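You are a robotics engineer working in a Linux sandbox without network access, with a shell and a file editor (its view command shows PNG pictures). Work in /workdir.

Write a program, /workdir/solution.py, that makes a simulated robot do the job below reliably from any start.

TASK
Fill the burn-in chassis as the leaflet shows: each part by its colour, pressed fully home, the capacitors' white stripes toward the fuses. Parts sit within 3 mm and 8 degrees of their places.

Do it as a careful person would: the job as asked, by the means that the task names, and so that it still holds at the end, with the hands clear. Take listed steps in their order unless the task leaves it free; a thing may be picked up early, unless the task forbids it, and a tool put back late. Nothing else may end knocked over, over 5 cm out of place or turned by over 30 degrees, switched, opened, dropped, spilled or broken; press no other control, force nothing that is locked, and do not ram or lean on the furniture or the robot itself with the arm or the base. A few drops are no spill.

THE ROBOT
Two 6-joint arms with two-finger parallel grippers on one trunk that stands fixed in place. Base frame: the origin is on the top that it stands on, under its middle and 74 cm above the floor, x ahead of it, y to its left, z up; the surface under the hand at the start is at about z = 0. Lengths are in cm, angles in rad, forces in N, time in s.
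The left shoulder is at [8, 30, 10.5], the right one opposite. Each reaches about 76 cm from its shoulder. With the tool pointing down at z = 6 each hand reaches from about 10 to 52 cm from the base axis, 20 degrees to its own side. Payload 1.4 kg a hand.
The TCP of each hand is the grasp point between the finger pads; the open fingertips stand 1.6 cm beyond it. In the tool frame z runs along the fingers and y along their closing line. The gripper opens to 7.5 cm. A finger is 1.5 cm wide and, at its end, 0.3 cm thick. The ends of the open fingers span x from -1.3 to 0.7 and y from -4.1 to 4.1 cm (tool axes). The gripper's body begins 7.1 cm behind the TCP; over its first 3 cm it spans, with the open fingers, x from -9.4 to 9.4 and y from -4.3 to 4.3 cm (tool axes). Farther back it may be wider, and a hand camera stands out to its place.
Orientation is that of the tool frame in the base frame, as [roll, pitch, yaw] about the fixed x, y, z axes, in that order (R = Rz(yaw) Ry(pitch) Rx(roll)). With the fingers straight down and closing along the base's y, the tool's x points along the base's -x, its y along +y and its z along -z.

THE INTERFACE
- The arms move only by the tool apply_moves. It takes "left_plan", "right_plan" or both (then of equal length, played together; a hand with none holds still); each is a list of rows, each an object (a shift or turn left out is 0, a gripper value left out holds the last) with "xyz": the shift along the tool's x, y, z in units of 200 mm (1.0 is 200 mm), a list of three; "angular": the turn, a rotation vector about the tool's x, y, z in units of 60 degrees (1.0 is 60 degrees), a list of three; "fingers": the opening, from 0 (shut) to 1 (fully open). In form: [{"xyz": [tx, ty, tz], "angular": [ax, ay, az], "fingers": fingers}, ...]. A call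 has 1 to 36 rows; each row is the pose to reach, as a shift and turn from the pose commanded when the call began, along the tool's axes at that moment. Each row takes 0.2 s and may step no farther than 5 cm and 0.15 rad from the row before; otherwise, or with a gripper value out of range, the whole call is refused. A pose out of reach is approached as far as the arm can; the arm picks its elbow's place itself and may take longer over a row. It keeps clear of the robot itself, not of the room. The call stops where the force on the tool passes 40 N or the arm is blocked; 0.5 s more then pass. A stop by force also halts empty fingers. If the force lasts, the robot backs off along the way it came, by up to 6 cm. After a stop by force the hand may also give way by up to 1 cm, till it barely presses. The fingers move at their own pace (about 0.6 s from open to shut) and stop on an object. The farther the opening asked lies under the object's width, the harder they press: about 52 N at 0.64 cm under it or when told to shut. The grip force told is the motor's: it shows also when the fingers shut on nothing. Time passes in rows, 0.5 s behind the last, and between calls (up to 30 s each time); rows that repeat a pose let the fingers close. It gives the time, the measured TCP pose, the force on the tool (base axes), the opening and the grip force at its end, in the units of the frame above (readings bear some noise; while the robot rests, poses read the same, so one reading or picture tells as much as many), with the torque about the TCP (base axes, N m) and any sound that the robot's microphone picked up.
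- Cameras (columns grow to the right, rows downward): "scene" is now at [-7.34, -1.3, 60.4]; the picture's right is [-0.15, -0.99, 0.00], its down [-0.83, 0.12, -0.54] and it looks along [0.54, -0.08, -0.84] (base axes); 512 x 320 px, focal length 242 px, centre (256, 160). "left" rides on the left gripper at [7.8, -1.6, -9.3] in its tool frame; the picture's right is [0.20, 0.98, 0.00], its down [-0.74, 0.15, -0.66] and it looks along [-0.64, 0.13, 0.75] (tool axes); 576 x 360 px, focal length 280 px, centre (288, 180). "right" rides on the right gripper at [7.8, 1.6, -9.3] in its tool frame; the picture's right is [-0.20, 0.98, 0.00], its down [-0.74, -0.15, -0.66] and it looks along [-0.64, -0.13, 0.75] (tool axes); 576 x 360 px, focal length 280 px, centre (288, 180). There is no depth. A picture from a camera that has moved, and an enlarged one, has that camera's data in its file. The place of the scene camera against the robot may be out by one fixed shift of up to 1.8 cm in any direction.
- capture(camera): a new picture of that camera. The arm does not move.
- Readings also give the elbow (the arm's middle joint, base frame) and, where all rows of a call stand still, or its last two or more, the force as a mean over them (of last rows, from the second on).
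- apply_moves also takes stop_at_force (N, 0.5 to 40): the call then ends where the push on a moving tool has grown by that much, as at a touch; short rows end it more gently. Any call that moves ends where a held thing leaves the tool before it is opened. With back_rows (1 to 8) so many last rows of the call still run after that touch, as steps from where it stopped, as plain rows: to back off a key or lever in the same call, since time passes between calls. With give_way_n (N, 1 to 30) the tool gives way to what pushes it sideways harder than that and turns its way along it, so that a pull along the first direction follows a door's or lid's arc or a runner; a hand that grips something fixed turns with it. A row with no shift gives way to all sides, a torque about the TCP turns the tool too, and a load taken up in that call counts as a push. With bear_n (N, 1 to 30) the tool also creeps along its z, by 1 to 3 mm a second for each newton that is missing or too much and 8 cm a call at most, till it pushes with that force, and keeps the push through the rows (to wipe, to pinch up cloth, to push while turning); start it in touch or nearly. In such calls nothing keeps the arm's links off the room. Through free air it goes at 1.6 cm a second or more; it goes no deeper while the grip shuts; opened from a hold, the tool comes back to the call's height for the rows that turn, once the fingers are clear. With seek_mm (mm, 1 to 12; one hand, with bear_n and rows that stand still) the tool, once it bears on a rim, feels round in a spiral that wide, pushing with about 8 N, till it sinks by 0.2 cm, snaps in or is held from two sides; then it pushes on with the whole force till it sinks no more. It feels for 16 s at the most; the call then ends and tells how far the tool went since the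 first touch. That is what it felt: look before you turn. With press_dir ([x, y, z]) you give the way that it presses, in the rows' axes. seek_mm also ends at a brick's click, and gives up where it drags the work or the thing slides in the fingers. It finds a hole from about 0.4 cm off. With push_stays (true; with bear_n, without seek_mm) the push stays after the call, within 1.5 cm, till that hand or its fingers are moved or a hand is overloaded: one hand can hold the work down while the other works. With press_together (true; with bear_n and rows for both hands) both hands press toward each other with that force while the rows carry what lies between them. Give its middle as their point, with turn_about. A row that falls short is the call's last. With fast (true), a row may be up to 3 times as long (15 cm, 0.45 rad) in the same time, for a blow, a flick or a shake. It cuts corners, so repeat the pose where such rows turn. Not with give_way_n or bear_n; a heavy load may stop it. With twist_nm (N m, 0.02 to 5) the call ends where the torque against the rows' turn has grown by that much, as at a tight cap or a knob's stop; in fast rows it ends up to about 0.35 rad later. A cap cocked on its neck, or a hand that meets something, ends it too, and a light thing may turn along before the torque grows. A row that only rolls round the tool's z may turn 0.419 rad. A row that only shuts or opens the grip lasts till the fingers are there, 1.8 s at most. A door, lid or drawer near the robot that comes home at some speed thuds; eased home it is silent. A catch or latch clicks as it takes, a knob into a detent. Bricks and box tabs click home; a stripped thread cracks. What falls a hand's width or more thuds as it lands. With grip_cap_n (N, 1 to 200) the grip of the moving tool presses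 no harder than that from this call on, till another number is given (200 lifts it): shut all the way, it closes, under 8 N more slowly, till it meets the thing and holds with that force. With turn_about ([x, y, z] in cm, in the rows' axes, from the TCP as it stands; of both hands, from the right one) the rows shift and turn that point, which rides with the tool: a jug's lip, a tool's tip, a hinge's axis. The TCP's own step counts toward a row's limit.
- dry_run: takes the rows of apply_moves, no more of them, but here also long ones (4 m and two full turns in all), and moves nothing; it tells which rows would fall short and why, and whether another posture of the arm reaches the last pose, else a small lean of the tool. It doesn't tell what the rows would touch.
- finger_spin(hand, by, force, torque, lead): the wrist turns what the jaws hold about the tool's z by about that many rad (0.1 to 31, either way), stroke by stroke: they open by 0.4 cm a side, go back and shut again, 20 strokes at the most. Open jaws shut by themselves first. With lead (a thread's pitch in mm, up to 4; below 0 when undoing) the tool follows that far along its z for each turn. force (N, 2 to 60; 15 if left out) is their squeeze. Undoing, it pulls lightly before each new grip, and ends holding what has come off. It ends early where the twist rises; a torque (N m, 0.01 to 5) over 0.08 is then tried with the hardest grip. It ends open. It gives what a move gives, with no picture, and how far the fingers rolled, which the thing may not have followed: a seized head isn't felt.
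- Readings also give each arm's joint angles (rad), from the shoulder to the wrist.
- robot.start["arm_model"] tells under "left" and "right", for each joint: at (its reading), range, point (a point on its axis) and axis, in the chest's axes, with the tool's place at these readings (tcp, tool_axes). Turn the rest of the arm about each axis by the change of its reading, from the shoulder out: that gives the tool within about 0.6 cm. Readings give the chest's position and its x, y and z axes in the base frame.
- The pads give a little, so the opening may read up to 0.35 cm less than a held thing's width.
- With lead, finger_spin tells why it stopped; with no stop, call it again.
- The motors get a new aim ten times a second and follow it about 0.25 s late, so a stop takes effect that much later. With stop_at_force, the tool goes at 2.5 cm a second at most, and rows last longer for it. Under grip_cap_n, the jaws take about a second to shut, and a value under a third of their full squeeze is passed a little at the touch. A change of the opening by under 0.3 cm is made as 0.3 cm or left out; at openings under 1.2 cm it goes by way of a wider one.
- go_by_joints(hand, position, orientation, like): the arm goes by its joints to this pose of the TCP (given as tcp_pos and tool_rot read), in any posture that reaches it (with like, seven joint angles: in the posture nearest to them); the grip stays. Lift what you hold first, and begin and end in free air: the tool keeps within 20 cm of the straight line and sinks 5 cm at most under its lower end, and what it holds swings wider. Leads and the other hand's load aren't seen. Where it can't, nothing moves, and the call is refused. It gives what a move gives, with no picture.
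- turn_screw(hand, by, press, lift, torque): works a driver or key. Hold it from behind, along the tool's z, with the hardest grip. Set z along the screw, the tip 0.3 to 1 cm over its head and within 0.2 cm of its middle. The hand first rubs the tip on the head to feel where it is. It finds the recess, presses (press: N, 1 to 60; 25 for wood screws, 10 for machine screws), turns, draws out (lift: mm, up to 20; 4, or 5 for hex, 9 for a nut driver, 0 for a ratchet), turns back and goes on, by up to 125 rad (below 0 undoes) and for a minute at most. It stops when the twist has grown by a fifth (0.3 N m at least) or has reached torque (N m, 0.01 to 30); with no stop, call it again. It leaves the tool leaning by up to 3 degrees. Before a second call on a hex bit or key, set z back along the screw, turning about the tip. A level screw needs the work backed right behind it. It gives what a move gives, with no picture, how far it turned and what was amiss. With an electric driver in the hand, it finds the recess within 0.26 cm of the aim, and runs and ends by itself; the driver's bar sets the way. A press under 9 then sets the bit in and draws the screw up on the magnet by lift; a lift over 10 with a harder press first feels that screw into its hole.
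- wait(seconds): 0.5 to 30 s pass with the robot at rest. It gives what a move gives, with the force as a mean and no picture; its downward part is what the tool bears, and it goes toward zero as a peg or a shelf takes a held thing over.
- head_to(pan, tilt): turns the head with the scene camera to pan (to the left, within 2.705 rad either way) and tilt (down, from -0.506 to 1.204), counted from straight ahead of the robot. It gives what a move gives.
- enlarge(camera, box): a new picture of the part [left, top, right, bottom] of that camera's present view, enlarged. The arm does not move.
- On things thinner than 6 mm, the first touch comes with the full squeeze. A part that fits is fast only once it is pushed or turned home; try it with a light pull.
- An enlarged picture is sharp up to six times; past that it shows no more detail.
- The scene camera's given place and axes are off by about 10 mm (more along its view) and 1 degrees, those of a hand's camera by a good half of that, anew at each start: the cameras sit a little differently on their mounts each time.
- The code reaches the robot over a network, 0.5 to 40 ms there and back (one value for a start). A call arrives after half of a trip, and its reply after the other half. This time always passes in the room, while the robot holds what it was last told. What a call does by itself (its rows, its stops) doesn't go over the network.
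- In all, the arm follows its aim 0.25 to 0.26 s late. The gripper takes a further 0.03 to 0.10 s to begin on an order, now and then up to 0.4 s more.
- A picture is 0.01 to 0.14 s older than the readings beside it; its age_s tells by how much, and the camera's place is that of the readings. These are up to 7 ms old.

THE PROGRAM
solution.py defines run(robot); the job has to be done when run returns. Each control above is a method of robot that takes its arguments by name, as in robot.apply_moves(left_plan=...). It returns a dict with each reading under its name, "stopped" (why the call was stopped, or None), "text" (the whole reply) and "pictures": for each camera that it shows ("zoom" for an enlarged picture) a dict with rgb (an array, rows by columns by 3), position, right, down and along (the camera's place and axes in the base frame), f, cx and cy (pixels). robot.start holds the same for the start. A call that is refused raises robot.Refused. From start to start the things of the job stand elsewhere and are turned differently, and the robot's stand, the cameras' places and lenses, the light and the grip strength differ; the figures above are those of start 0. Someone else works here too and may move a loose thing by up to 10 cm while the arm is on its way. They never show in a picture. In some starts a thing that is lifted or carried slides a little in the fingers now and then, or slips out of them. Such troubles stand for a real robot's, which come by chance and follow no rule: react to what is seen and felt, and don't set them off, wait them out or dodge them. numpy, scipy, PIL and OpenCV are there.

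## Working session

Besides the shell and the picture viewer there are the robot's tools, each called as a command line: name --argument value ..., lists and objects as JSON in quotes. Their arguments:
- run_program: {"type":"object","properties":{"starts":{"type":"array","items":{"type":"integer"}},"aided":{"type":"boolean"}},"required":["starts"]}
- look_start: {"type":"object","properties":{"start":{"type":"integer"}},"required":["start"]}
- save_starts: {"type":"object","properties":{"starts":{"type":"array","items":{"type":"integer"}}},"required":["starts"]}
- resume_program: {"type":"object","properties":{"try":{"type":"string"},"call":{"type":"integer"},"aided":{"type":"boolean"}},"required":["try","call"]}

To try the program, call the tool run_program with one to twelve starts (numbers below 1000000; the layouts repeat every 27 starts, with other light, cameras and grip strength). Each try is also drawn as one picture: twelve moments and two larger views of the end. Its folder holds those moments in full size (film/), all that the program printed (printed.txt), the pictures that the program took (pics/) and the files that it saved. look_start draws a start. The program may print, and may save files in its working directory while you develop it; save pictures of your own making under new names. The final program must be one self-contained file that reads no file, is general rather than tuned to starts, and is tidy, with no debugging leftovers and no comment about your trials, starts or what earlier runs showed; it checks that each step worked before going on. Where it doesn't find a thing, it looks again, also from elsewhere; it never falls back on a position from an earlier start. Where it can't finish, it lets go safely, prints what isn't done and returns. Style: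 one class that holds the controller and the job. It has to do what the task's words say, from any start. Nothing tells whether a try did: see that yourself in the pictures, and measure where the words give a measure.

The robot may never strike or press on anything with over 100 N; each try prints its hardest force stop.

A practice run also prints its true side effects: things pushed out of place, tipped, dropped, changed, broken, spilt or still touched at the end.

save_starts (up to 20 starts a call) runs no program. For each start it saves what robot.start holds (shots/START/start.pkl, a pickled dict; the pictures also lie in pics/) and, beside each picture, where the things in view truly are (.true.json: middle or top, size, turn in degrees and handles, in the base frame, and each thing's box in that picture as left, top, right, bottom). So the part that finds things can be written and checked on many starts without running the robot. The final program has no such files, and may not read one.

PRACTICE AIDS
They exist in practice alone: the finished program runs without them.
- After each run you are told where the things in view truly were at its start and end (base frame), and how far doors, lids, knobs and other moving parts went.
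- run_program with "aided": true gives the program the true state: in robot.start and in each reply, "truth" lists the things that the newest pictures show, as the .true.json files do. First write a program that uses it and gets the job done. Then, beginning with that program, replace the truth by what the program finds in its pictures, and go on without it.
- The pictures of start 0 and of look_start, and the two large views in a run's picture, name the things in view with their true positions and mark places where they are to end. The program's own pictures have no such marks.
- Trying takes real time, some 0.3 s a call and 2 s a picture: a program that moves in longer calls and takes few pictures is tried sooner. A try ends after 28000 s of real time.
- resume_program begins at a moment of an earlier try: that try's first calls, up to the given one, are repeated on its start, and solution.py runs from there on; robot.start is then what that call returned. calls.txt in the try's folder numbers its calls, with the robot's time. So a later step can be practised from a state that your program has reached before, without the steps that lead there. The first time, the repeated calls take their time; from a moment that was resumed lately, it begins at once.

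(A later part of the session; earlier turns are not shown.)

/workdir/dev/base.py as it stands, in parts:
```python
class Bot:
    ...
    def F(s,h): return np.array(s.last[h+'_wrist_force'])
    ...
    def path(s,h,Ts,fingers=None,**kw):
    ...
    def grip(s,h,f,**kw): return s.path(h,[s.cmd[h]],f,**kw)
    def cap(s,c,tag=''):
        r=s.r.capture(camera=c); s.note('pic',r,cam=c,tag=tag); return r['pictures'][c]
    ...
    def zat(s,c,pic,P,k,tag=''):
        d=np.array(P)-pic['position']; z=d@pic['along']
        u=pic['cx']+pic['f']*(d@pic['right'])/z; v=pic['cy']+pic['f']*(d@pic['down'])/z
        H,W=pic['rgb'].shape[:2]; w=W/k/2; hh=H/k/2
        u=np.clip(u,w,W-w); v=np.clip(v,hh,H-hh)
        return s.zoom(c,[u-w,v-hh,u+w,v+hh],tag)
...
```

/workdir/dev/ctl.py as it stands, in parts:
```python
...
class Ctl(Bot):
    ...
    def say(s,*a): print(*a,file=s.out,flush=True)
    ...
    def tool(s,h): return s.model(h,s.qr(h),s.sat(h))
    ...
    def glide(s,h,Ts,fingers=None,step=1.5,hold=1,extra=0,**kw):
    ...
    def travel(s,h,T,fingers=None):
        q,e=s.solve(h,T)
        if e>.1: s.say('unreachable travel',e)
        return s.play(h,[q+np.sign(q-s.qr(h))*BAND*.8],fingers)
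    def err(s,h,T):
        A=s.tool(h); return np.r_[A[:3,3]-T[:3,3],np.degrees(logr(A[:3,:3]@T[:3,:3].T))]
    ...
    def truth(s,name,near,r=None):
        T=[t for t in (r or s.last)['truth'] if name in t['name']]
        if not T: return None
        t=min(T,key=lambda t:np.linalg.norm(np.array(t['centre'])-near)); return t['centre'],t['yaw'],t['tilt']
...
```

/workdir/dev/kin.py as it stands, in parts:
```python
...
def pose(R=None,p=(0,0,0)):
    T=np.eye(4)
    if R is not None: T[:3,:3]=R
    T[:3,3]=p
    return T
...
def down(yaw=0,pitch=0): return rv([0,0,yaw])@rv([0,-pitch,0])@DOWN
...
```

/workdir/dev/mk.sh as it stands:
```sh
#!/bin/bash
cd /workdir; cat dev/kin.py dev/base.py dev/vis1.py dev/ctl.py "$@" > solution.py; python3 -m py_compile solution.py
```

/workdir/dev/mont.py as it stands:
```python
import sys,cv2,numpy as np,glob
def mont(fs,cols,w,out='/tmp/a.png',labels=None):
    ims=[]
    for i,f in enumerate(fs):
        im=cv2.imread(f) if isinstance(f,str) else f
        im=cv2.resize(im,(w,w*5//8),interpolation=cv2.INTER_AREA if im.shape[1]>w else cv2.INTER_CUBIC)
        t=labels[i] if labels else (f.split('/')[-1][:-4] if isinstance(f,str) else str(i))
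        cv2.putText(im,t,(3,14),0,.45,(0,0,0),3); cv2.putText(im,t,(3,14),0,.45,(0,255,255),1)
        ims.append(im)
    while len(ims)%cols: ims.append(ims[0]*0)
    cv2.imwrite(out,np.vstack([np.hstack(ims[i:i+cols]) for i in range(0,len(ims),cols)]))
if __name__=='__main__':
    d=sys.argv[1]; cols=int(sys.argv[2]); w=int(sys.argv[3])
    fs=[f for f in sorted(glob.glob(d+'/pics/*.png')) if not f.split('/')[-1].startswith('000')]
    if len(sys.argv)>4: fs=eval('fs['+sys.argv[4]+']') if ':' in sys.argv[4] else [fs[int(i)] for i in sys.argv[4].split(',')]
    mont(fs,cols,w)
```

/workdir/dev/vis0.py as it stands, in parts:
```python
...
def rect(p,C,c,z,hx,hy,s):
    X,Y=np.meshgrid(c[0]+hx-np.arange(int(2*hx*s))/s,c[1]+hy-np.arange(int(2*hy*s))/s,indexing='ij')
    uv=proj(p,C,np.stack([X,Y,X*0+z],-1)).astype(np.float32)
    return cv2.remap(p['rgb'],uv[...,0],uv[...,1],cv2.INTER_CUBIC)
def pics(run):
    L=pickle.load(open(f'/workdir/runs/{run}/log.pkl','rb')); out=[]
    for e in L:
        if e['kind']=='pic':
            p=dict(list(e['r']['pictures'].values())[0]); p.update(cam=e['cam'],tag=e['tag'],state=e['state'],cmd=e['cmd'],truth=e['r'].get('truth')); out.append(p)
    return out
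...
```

```bash
cd /workdir; cat runs/010_start0/out.txt; python3 dev/mont.py runs/010_start0 4 400 -15:
```

```text
mount right [-0.02  0.01 -0.02  0.   -0.    0.  ] [-0.09 -0.06 -0.08 -0.06  0.17  0.12]
obs 22 [ 0.04 -0.34 -0.06 -1.68  0.51 -0.03]
obs 26 [-0.01  0.19 -0.06  0.28  0.1  -0.19]
obs 25 [ 0.04  0.    0.03  0.17  0.08 -0.23]
obs 16 [-0.09 -0.11  0.01 -0.57 -0.02 -0.04]
obs 19 [ 0.06  0.03 -0.   -0.   -0.09 -0.  ]
obs 18 [-0.04 -0.06  0.04 -0.08  0.2   0.13]
cal [-0.01  0.01 -0.01 -0.01 -0.03 -0.01 -0.   -0.   -0.    0.    0.   -0.   -0.01 -0.13 -0.34 -0.   -0.02 -0.   -0.09  0.   -0.06  0.   -0.01 -0.  ]
mount left [-0.68 -0.25  0.81  0.   -0.   -0.  ] [ 0.15  0.15  0.03 -0.01 -0.21 -0.15]
obs 23 [-0.68 -1.18  0.19 -2.75 -2.41 -2.55]
obs 29 [ 0.04  0.07  0.03 -0.07 -0.57  0.23]
obs 26 [ 0.18 -0.1   0.1   0.1  -0.3   0.49]
obs 22 [ 0.01  0.23 -0.02  0.17 -0.17  0.11]
obs 20 [-0.11  0.05 -0.03  0.35 -0.16  0.21]
obs 22 [ 0.01  0.02  0.01  0.01  0.07 -0.13]
cal [-0.03  0.    0.02  0.04 -0.02  0.03 -0.    0.   -0.    0.    0.   -0.    0.83  0.36 -0.15  0.01 -0.01 -0.02 -0.07  0.02 -0.16 -0.01 -0.   -0.  ]
[43.0, -36.1, 2.1] 147.0
at [-0.64  0.03  0.07 -0.14  1.24 -0.86] [0.6 1.3 6.4]
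at [-0.61 -0.01  0.09 -0.11  1.33 -0.23] [-4.2 -1.5  0.4]
grip 2.41 14.0 ([43.0, -36.1, 2.1], 147.0, 90)
up [-0.07  0.02  3.98 -0.32 -0.11 -0.33] ([42.6, -36.2, 6.0], 145.0, 91)
[31.3, 26.7, 1.3] -123.0
at [-0.63  0.13  0.02  0.32  1.86  0.12] [1.8 1.7 6.2]
at [-0.13  0.37  0.02  0.22  0.17  0.13] [ 5.  -0.8  0.3]
grip 3.02 13.7 ([31.4, 26.7, 1.3], -125.0, 87)
up [-0.09 -0.22  4.1  -0.17 -0.33  0.04] ([31.2, 26.3, 5.3], -125.0, 87)
5 2.44 6.4 ([42.6, -36.3, 6.2], 144.0, 91)
2 2.44 5.1 ([42.6, -36.3, 6.3], 144.0, 91)
1 2.45 4.8 ([42.5, -36.4, 6.4], 144.0, 91)
5 3.05 7.0 ([31.3, 26.2, 5.5], -125.0, 87)
2 3.06 5.5 ([31.3, 26.2, 5.5], -125.0, 87)
1 3.06 5.1 ([31.3, 26.2, 5.6], -125.0, 87)
```

View /tmp/a.png

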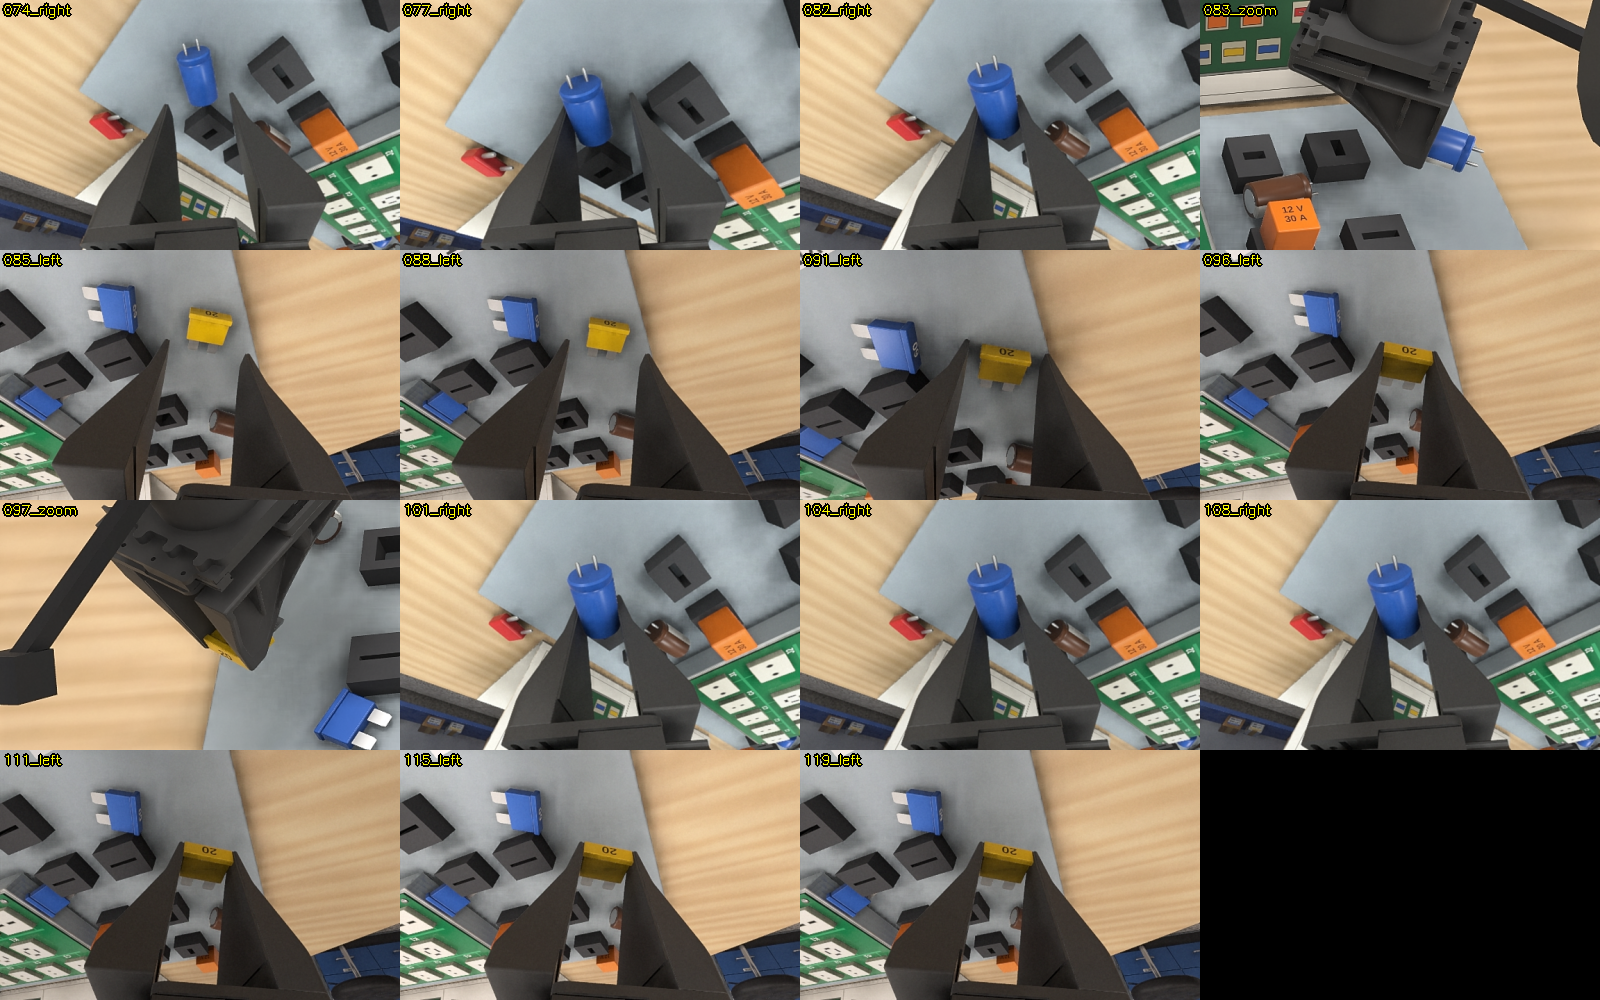

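```bash
cd /workdir
cat > /tmp/t.py <<'E'
import sys; sys.path.insert(0,'/workdir/dev')
from vis0 import *
P=pics('006_start0'); C=np.load('/tmp/C.npy')
ims=[]
for i,c in((6,[42.5,16]),(7,[42.5,-28]),(8,[28.5,16]),(9,[30.5,-28])):
    s=50; im=rect(P[i],C,c,2.6,7,7,s)
    for k in range(-7,8):
        cv2.line(im,((7-k)*s,0),((7-k)*s,700),(255,255,0) if k==0 else (90,160,255)); cv2.line(im,(0,(7-k)*s),(700,(7-k)*s),(255,255,0) if k==0 else (90,160,255))
    ims.append(im)
cv2.imwrite('/tmp/a.png',np.vstack([np.hstack(ims[:2]),np.hstack(ims[2:])])[...,::-1])
E
python3 /tmp/t.py; sed -n 84,92p runs/010_start0/calls.txt
```

```text
84 74.9 s capture
85 74.9 s enlarge
86 76.1 s apply_moves
87 78.6 s wait
88 78.6 s capture
89 79.9 s apply_moves
90 82.4 s wait
91 82.4 s capture
92 83.6 s apply_moves
```

View /tmp/a.png

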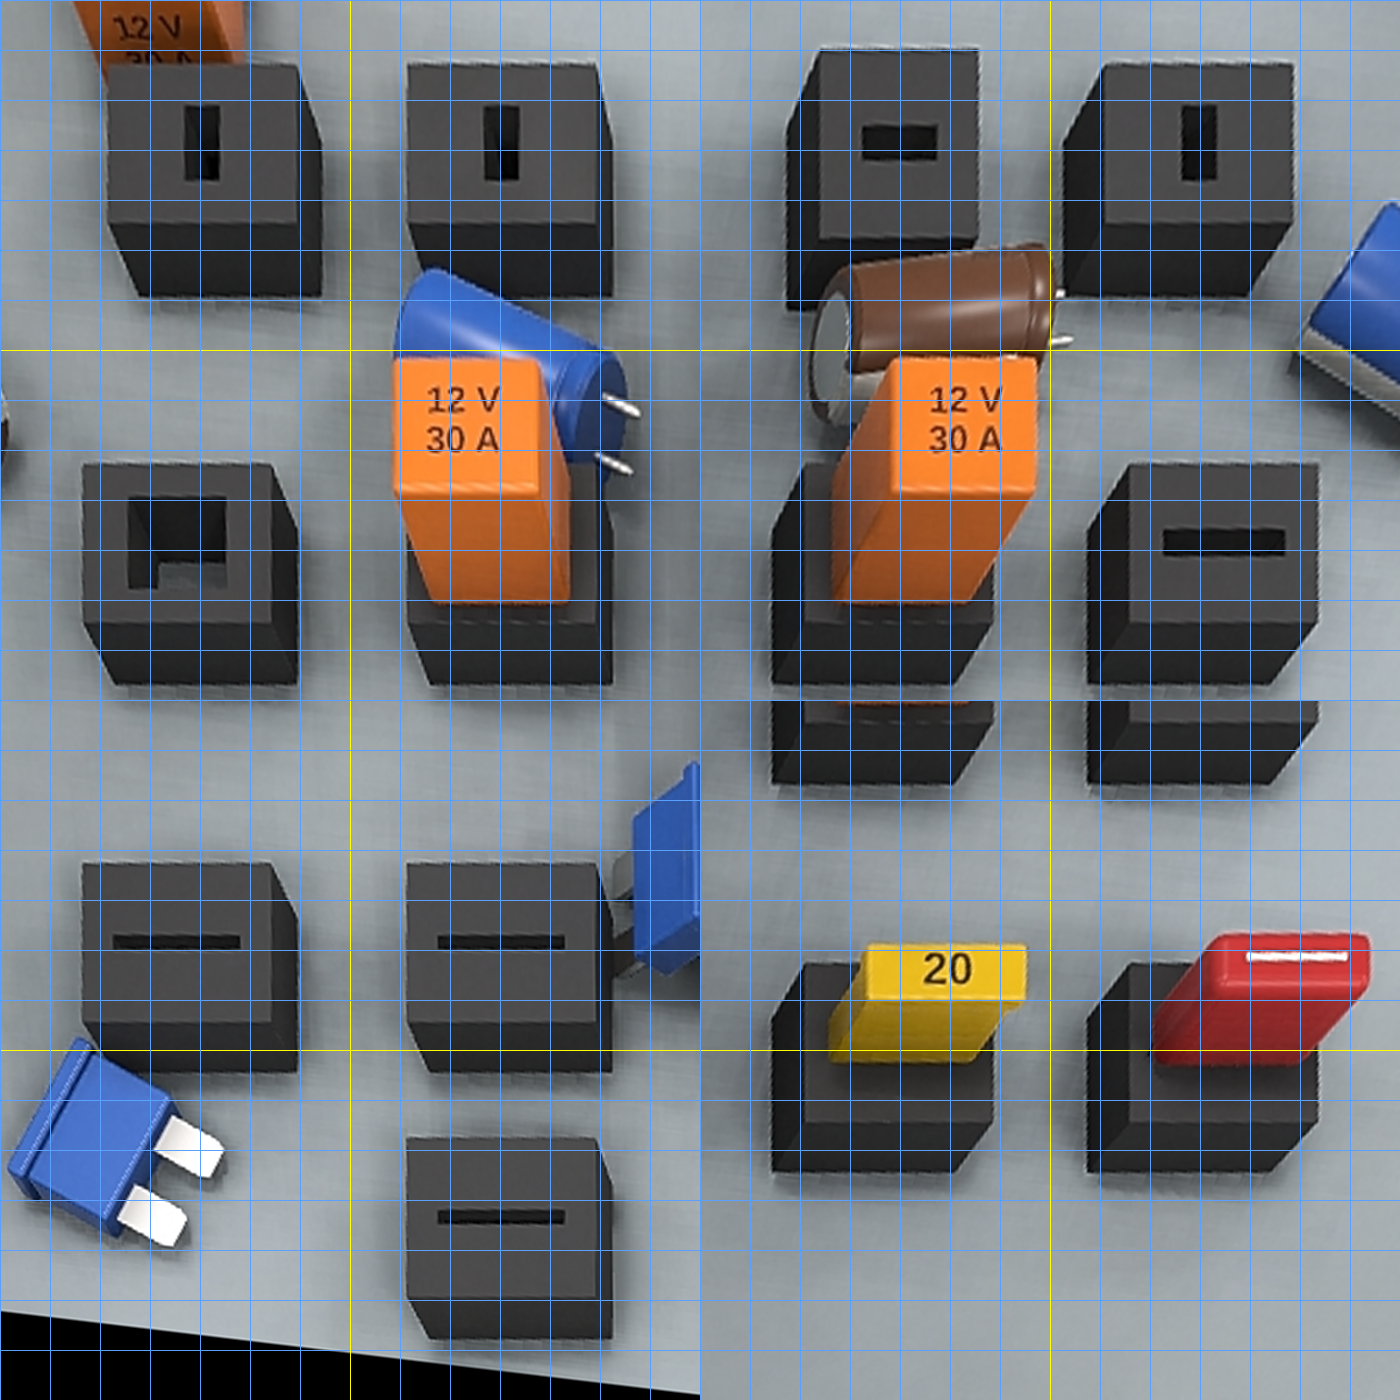

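```bash
cd /workdir
cat > dev/e6.py <<'E'
def job(b):
    b.__dict__.update(pickle.load(open('/workdir/runs/010_start0/state.pkl','rb')))
    b.last=b.r.wait(seconds=.5); sc=b.cap('scene')
    # hand, name, wall point, normal (out of wall), side (+1: pins to +x tool), pivot in tool, length, half thickness
    for h,name,W,n,side,piv,L,th in(('right','blue plug',[38.6,-33.4,1.8],[0,-1,0],1,[-.2,0,.5],3.6,1.25),('left','yellow',[29.05,19.5,1.7],[-1,0,0],-1,[-.1,0,1.2],2.8,.45)):
        W=np.array(W); n=np.array(n,float); up=np.array([0,0,1.])
        if h=='left': W=np.array([38.6,21.4,1.7]); n=np.array([0,1.,0])
        yaw=np.arctan2(n[1],n[0]) if side>0 else np.arctan2(-n[1],-n[0])
        def at(theta,tilt,push):
            R=down(yaw,tilt*side); P=W+(n*np.cos(theta)+up*np.sin(theta))*L-n*push
            return pose(R,P-R@piv)
        t0=.55
        b.glide(h,pose(None,[0,0,4])@b.tool(h))
        b.travel(h,pose(None,[0,0,5])@at(t0,t0,-.8)); b.glide(h,at(t0,t0,-.6)); b.grip(h,0,grip_cap_n=3)
        b.cap(h); b.say(h,b.err(h,at(t0,t0,-.6)),b.truth(name,W,b.log[-1]['r']),b.F(h),b.last[h+'_grasp_force']); b.zat('scene',sc,W+up*2,6)
        for a,c in((t0,t0+.15),(t0+.15,.95),(.95,1.2),(1.2,1.35)):
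            Ts=[at(t,t0*(1.35-t)/(1.35-t0),.25) for t in np.linspace(a,c,4)]
            b.glide(h,Ts); b.cap(h); b.say(round(np.degrees(c)),b.err(h,Ts[-1]),b.truth(name,W,b.log[-1]['r']),b.F(h),b.last[h+'_width'],b.last[h+'_grasp_force'])
        b.zat('scene',sc,W+up*2,6)
        b.grip(h,0,grip_cap_n=40)
        b.glide(h,pose(None,n*.7+up*3)@b.tool(h)); b.cap(h); b.say('end',b.truth(name,W,b.log[-1]['r']),b.tool(h)[:3,3],b.last[h+'_width'])
E
dev/mk.sh dev/e6.py
```

```text
(no output)
```

resume_program --try "010_start0" --call 85 --aided true

```text
start 0: the program ran to its end; ended at 108 s after 38 calls; force stops 0; side effects: burn capacitor3 is still touched; burn fuse11 is still touched; picture: runs/011_start0/film.png
truly, at the start (base frame, cm): blue plug-in capacitor middle [41.9, 12.6, 2.1], turned 155.0 degrees; brown plug-in capacitor middle [42.6, 25.7, 2.1], turned 135.0 degrees; brown plug-in capacitor middle [43.1, -26.2, 2.1], turned 7.0 degrees; blue plug-in capacitor middle [43.0, -36.1, 2.1], turned 147.0 degrees; orange plug-in relay middle [38.5, 13.0, 3.6], turned -90.0 degrees; orange plug-in relay middle [51.0, 20.1, 2.1], turned -89.0 degrees; orange plug-in relay middle [38.5, -25.0, 3.6], turned -90.0 degrees; red shorting link middle [53.5, -37.7, 1.2], turned 73.0 degrees; red shorting link middle [30.5, -31.5, 3.1], turned -90.0 degrees; yellow blade fuse middle [30.5, -25.0, 3.1], turned -90.0 degrees; blue blade fuse middle [32.0, 9.8, 2.0], turned -179.0 degrees; yellow blade fuse middle [31.3, 26.7, 1.3], turned -123.0 degrees; blue blade fuse middle [26.9, 21.0, 1.3], turned 152.0 degrees; burn-in chassis middle [37.5, -6.0, 2.5], turned -90.0 degrees; burn-in kit board middle [36.5, -6.0, 1.3], turned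 -90.0 degrees; burn-in leaflet middle [63.5, -13.0, 13.3], turned -90.0 degrees
truly, at the end (base frame, cm): blue plug-in capacitor middle [41.9, 12.6, 2.0], turned 155.0 degrees; brown plug-in capacitor middle [42.6, 25.7, 2.1], turned 135.0 degrees; brown plug-in capacitor middle [43.1, -26.2, 2.1], turned 7.0 degrees; blue plug-in capacitor middle [37.8, -35.9, 7.3], turned 43.0 degrees; orange plug-in relay middle [38.6, 13.0, 3.6], turned -90.0 degrees; orange plug-in relay middle [51.0, 20.1, 2.1], turned -89.0 degrees; orange plug-in relay middle [38.5, -25.0, 3.6], turned -90.0 degrees; red shorting link middle [53.5, -37.7, 1.2], turned 74.0 degrees; red shorting link middle [30.5, -31.5, 3.1], turned -90.0 degrees; yellow blade fuse middle [30.5, -25.0, 3.1], turned -90.0 degrees; blue blade fuse middle [32.0, 9.8, 2.0], turned -180.0 degrees; yellow blade fuse middle [38.4, 23.3, 6.5], turned 180.0 degrees; blue blade fuse middle [26.9, 21.0, 1.3], turned 152.0 degrees; burn-in chassis middle [37.5, -6.0, 2.5], turned -90.0 degrees; burn-in kit board middle [36.5, -6.0, 1.3], turned -90.0 degrees; burn-in leaflet middle [63.5, -13.0, 13.3], turned -90.0 degrees
```

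```bash
cd /workdir; d=$(ls -d runs/* | tail -1); echo $d; cat $d/out.txt; python3 dev/mont.py $d 4 400 -16:
```

```text
runs/011_start0
right [-0.61 -0.35 -0.18 -0.99  1.4   0.08] ([37.8, -35.6, 3.1], 21.0, 75) [-2.1 -1.2  3. ] 6.4
40 [-0.49 -1.    0.12 -2.29  1.03 -0.16] ([37.8, -35.4, 3.5], 33.0, 63) [ 1.2 -0.1 -2.5] 2.44 6.6
54 [-0.47 -1.21  0.13 -2.49  0.97 -0.28] ([37.8, -35.2, 3.8], 40.0, 55) [ 0.6 -1.3 -3.3] 2.44 6.3
69 [-0.43 -1.91 -0.25 -3.99  1.15 -0.36] ([37.9, -35.2, 3.9], 41.0, 53) [-5.7 -1.6 -0.6] 2.44 6.8
77 [-0.44 -2.13 -0.15 -4.53  1.04 -0.38] ([37.9, -35.1, 4.0], 43.0, 49) [-5.4 -1.2  0.6] 2.44 6.3
end ([37.8, -35.8, 7.1], 43.0, 49) [ 38.04 -36.64   8.77] 2.36
left [-0.17  0.06  0.88  0.66  0.57 -0.48] ([38.4, 23.7, 3.5], 178.0, 54) [ 0.6 -0.8  9.7] 6.6
40 [-0.1   0.6   0.02  1.24  0.6   0.1 ] ([38.5, 22.9, 2.9], 178.0, 60) [ 5.2 -3.3  0.3] 3.05 7.2
54 [-0.11  0.72 -0.02  1.6   0.66  0.31] ([38.4, 22.8, 3.2], 180.0, 54) [ 6.7 -2.5  0.2] 3.07 5.0
69 [-0.09  0.92  0.11  2.09  0.3   0.33] ([38.4, 22.6, 3.4], 180.0, 46) [ 6.3 -2.2  0.2] 3.07 4.9
77 [-0.1   1.16  0.15  2.49 -0.05  0.28] ([38.4, 22.6, 3.4], 180.0, 43) [ 6.6 -2.1  0.6] 3.07 5.1
end ([38.4, 23.3, 6.5], 180.0, 43) [38.54 23.91  8.84] 2.99
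```

View /tmp/a.png

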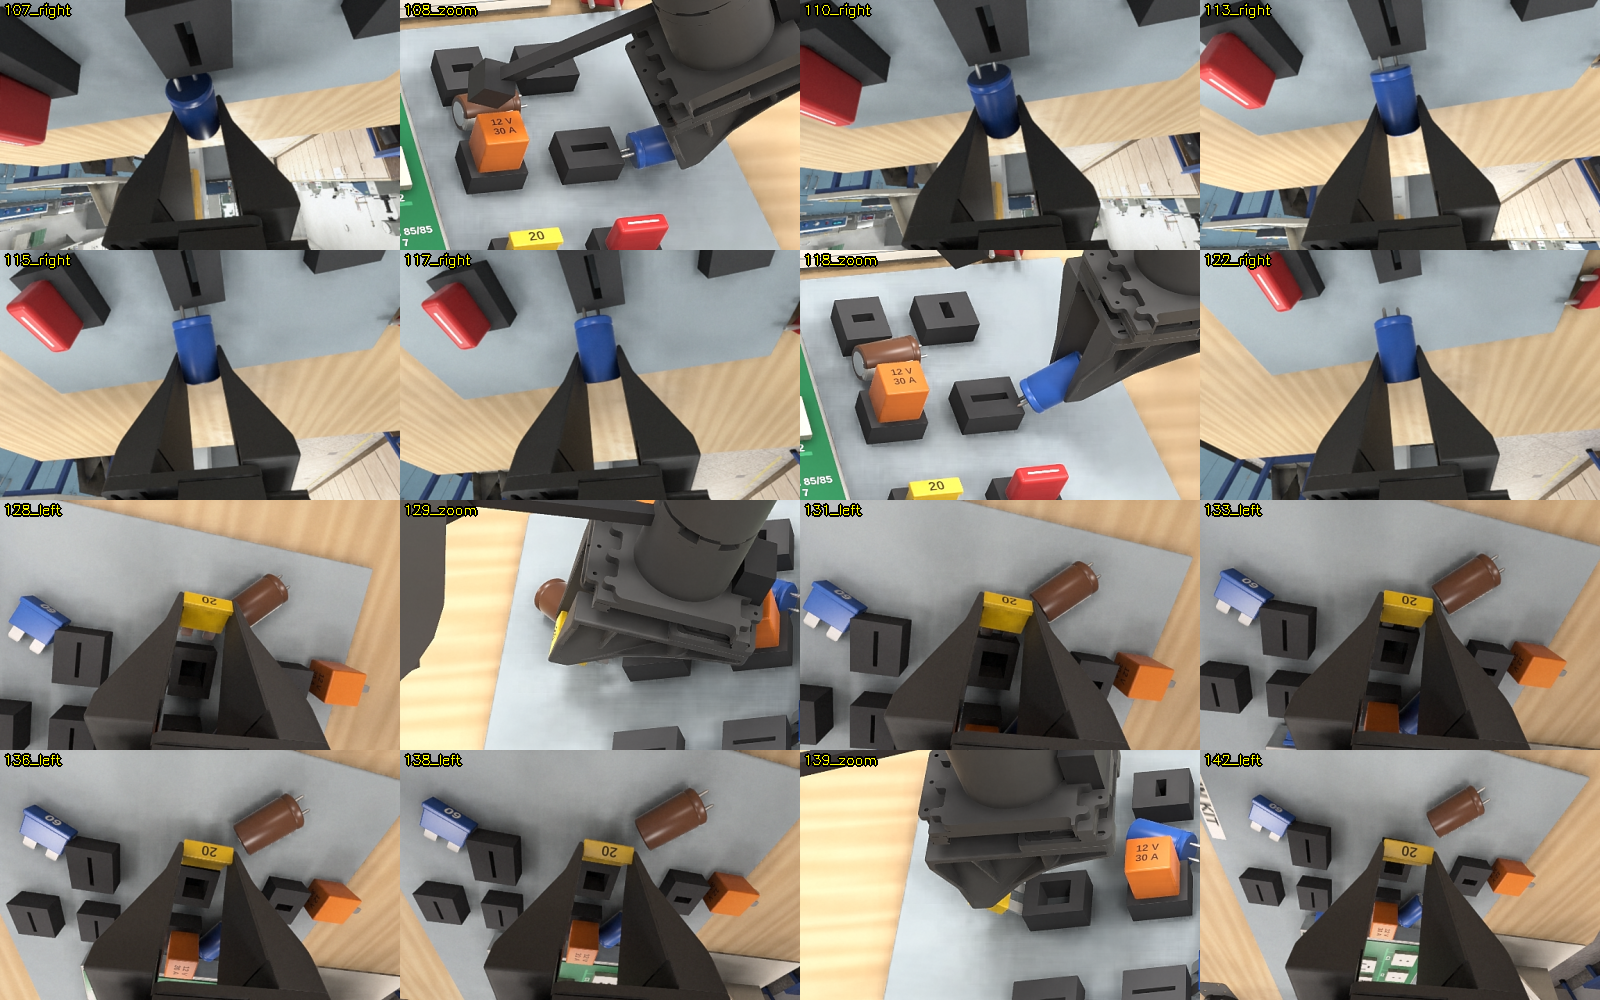

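```bash
cd /workdir; ls; ls dev src runs; wc -l dev/*.py
```

```text
__pycache__
dev
pics
runs
shots
solution.py
src
start0
dev:
base.py
ctl.py
e1.py
e2.py
e3.py
e4.py
e5.py
e6.py
fitcal.py
kin.py
mk.sh
mont.py
vis0.py
vis1.py

runs:
003_start0
004_start3
005_start0
006_start0
007_start0
007_start3
008_start0
008_start7
009_start0
010_start0
011_start0

src:
   54 dev/base.py
  101 dev/ctl.py
   23 dev/e1.py
   21 dev/e2.py
   23 dev/e3.py
   20 dev/e4.py
   22 dev/e5.py
   21 dev/e6.py
   51 dev/fitcal.py
   46 dev/kin.py
   16 dev/mont.py
   62 dev/vis0.py
   60 dev/vis1.py
  520 total
```

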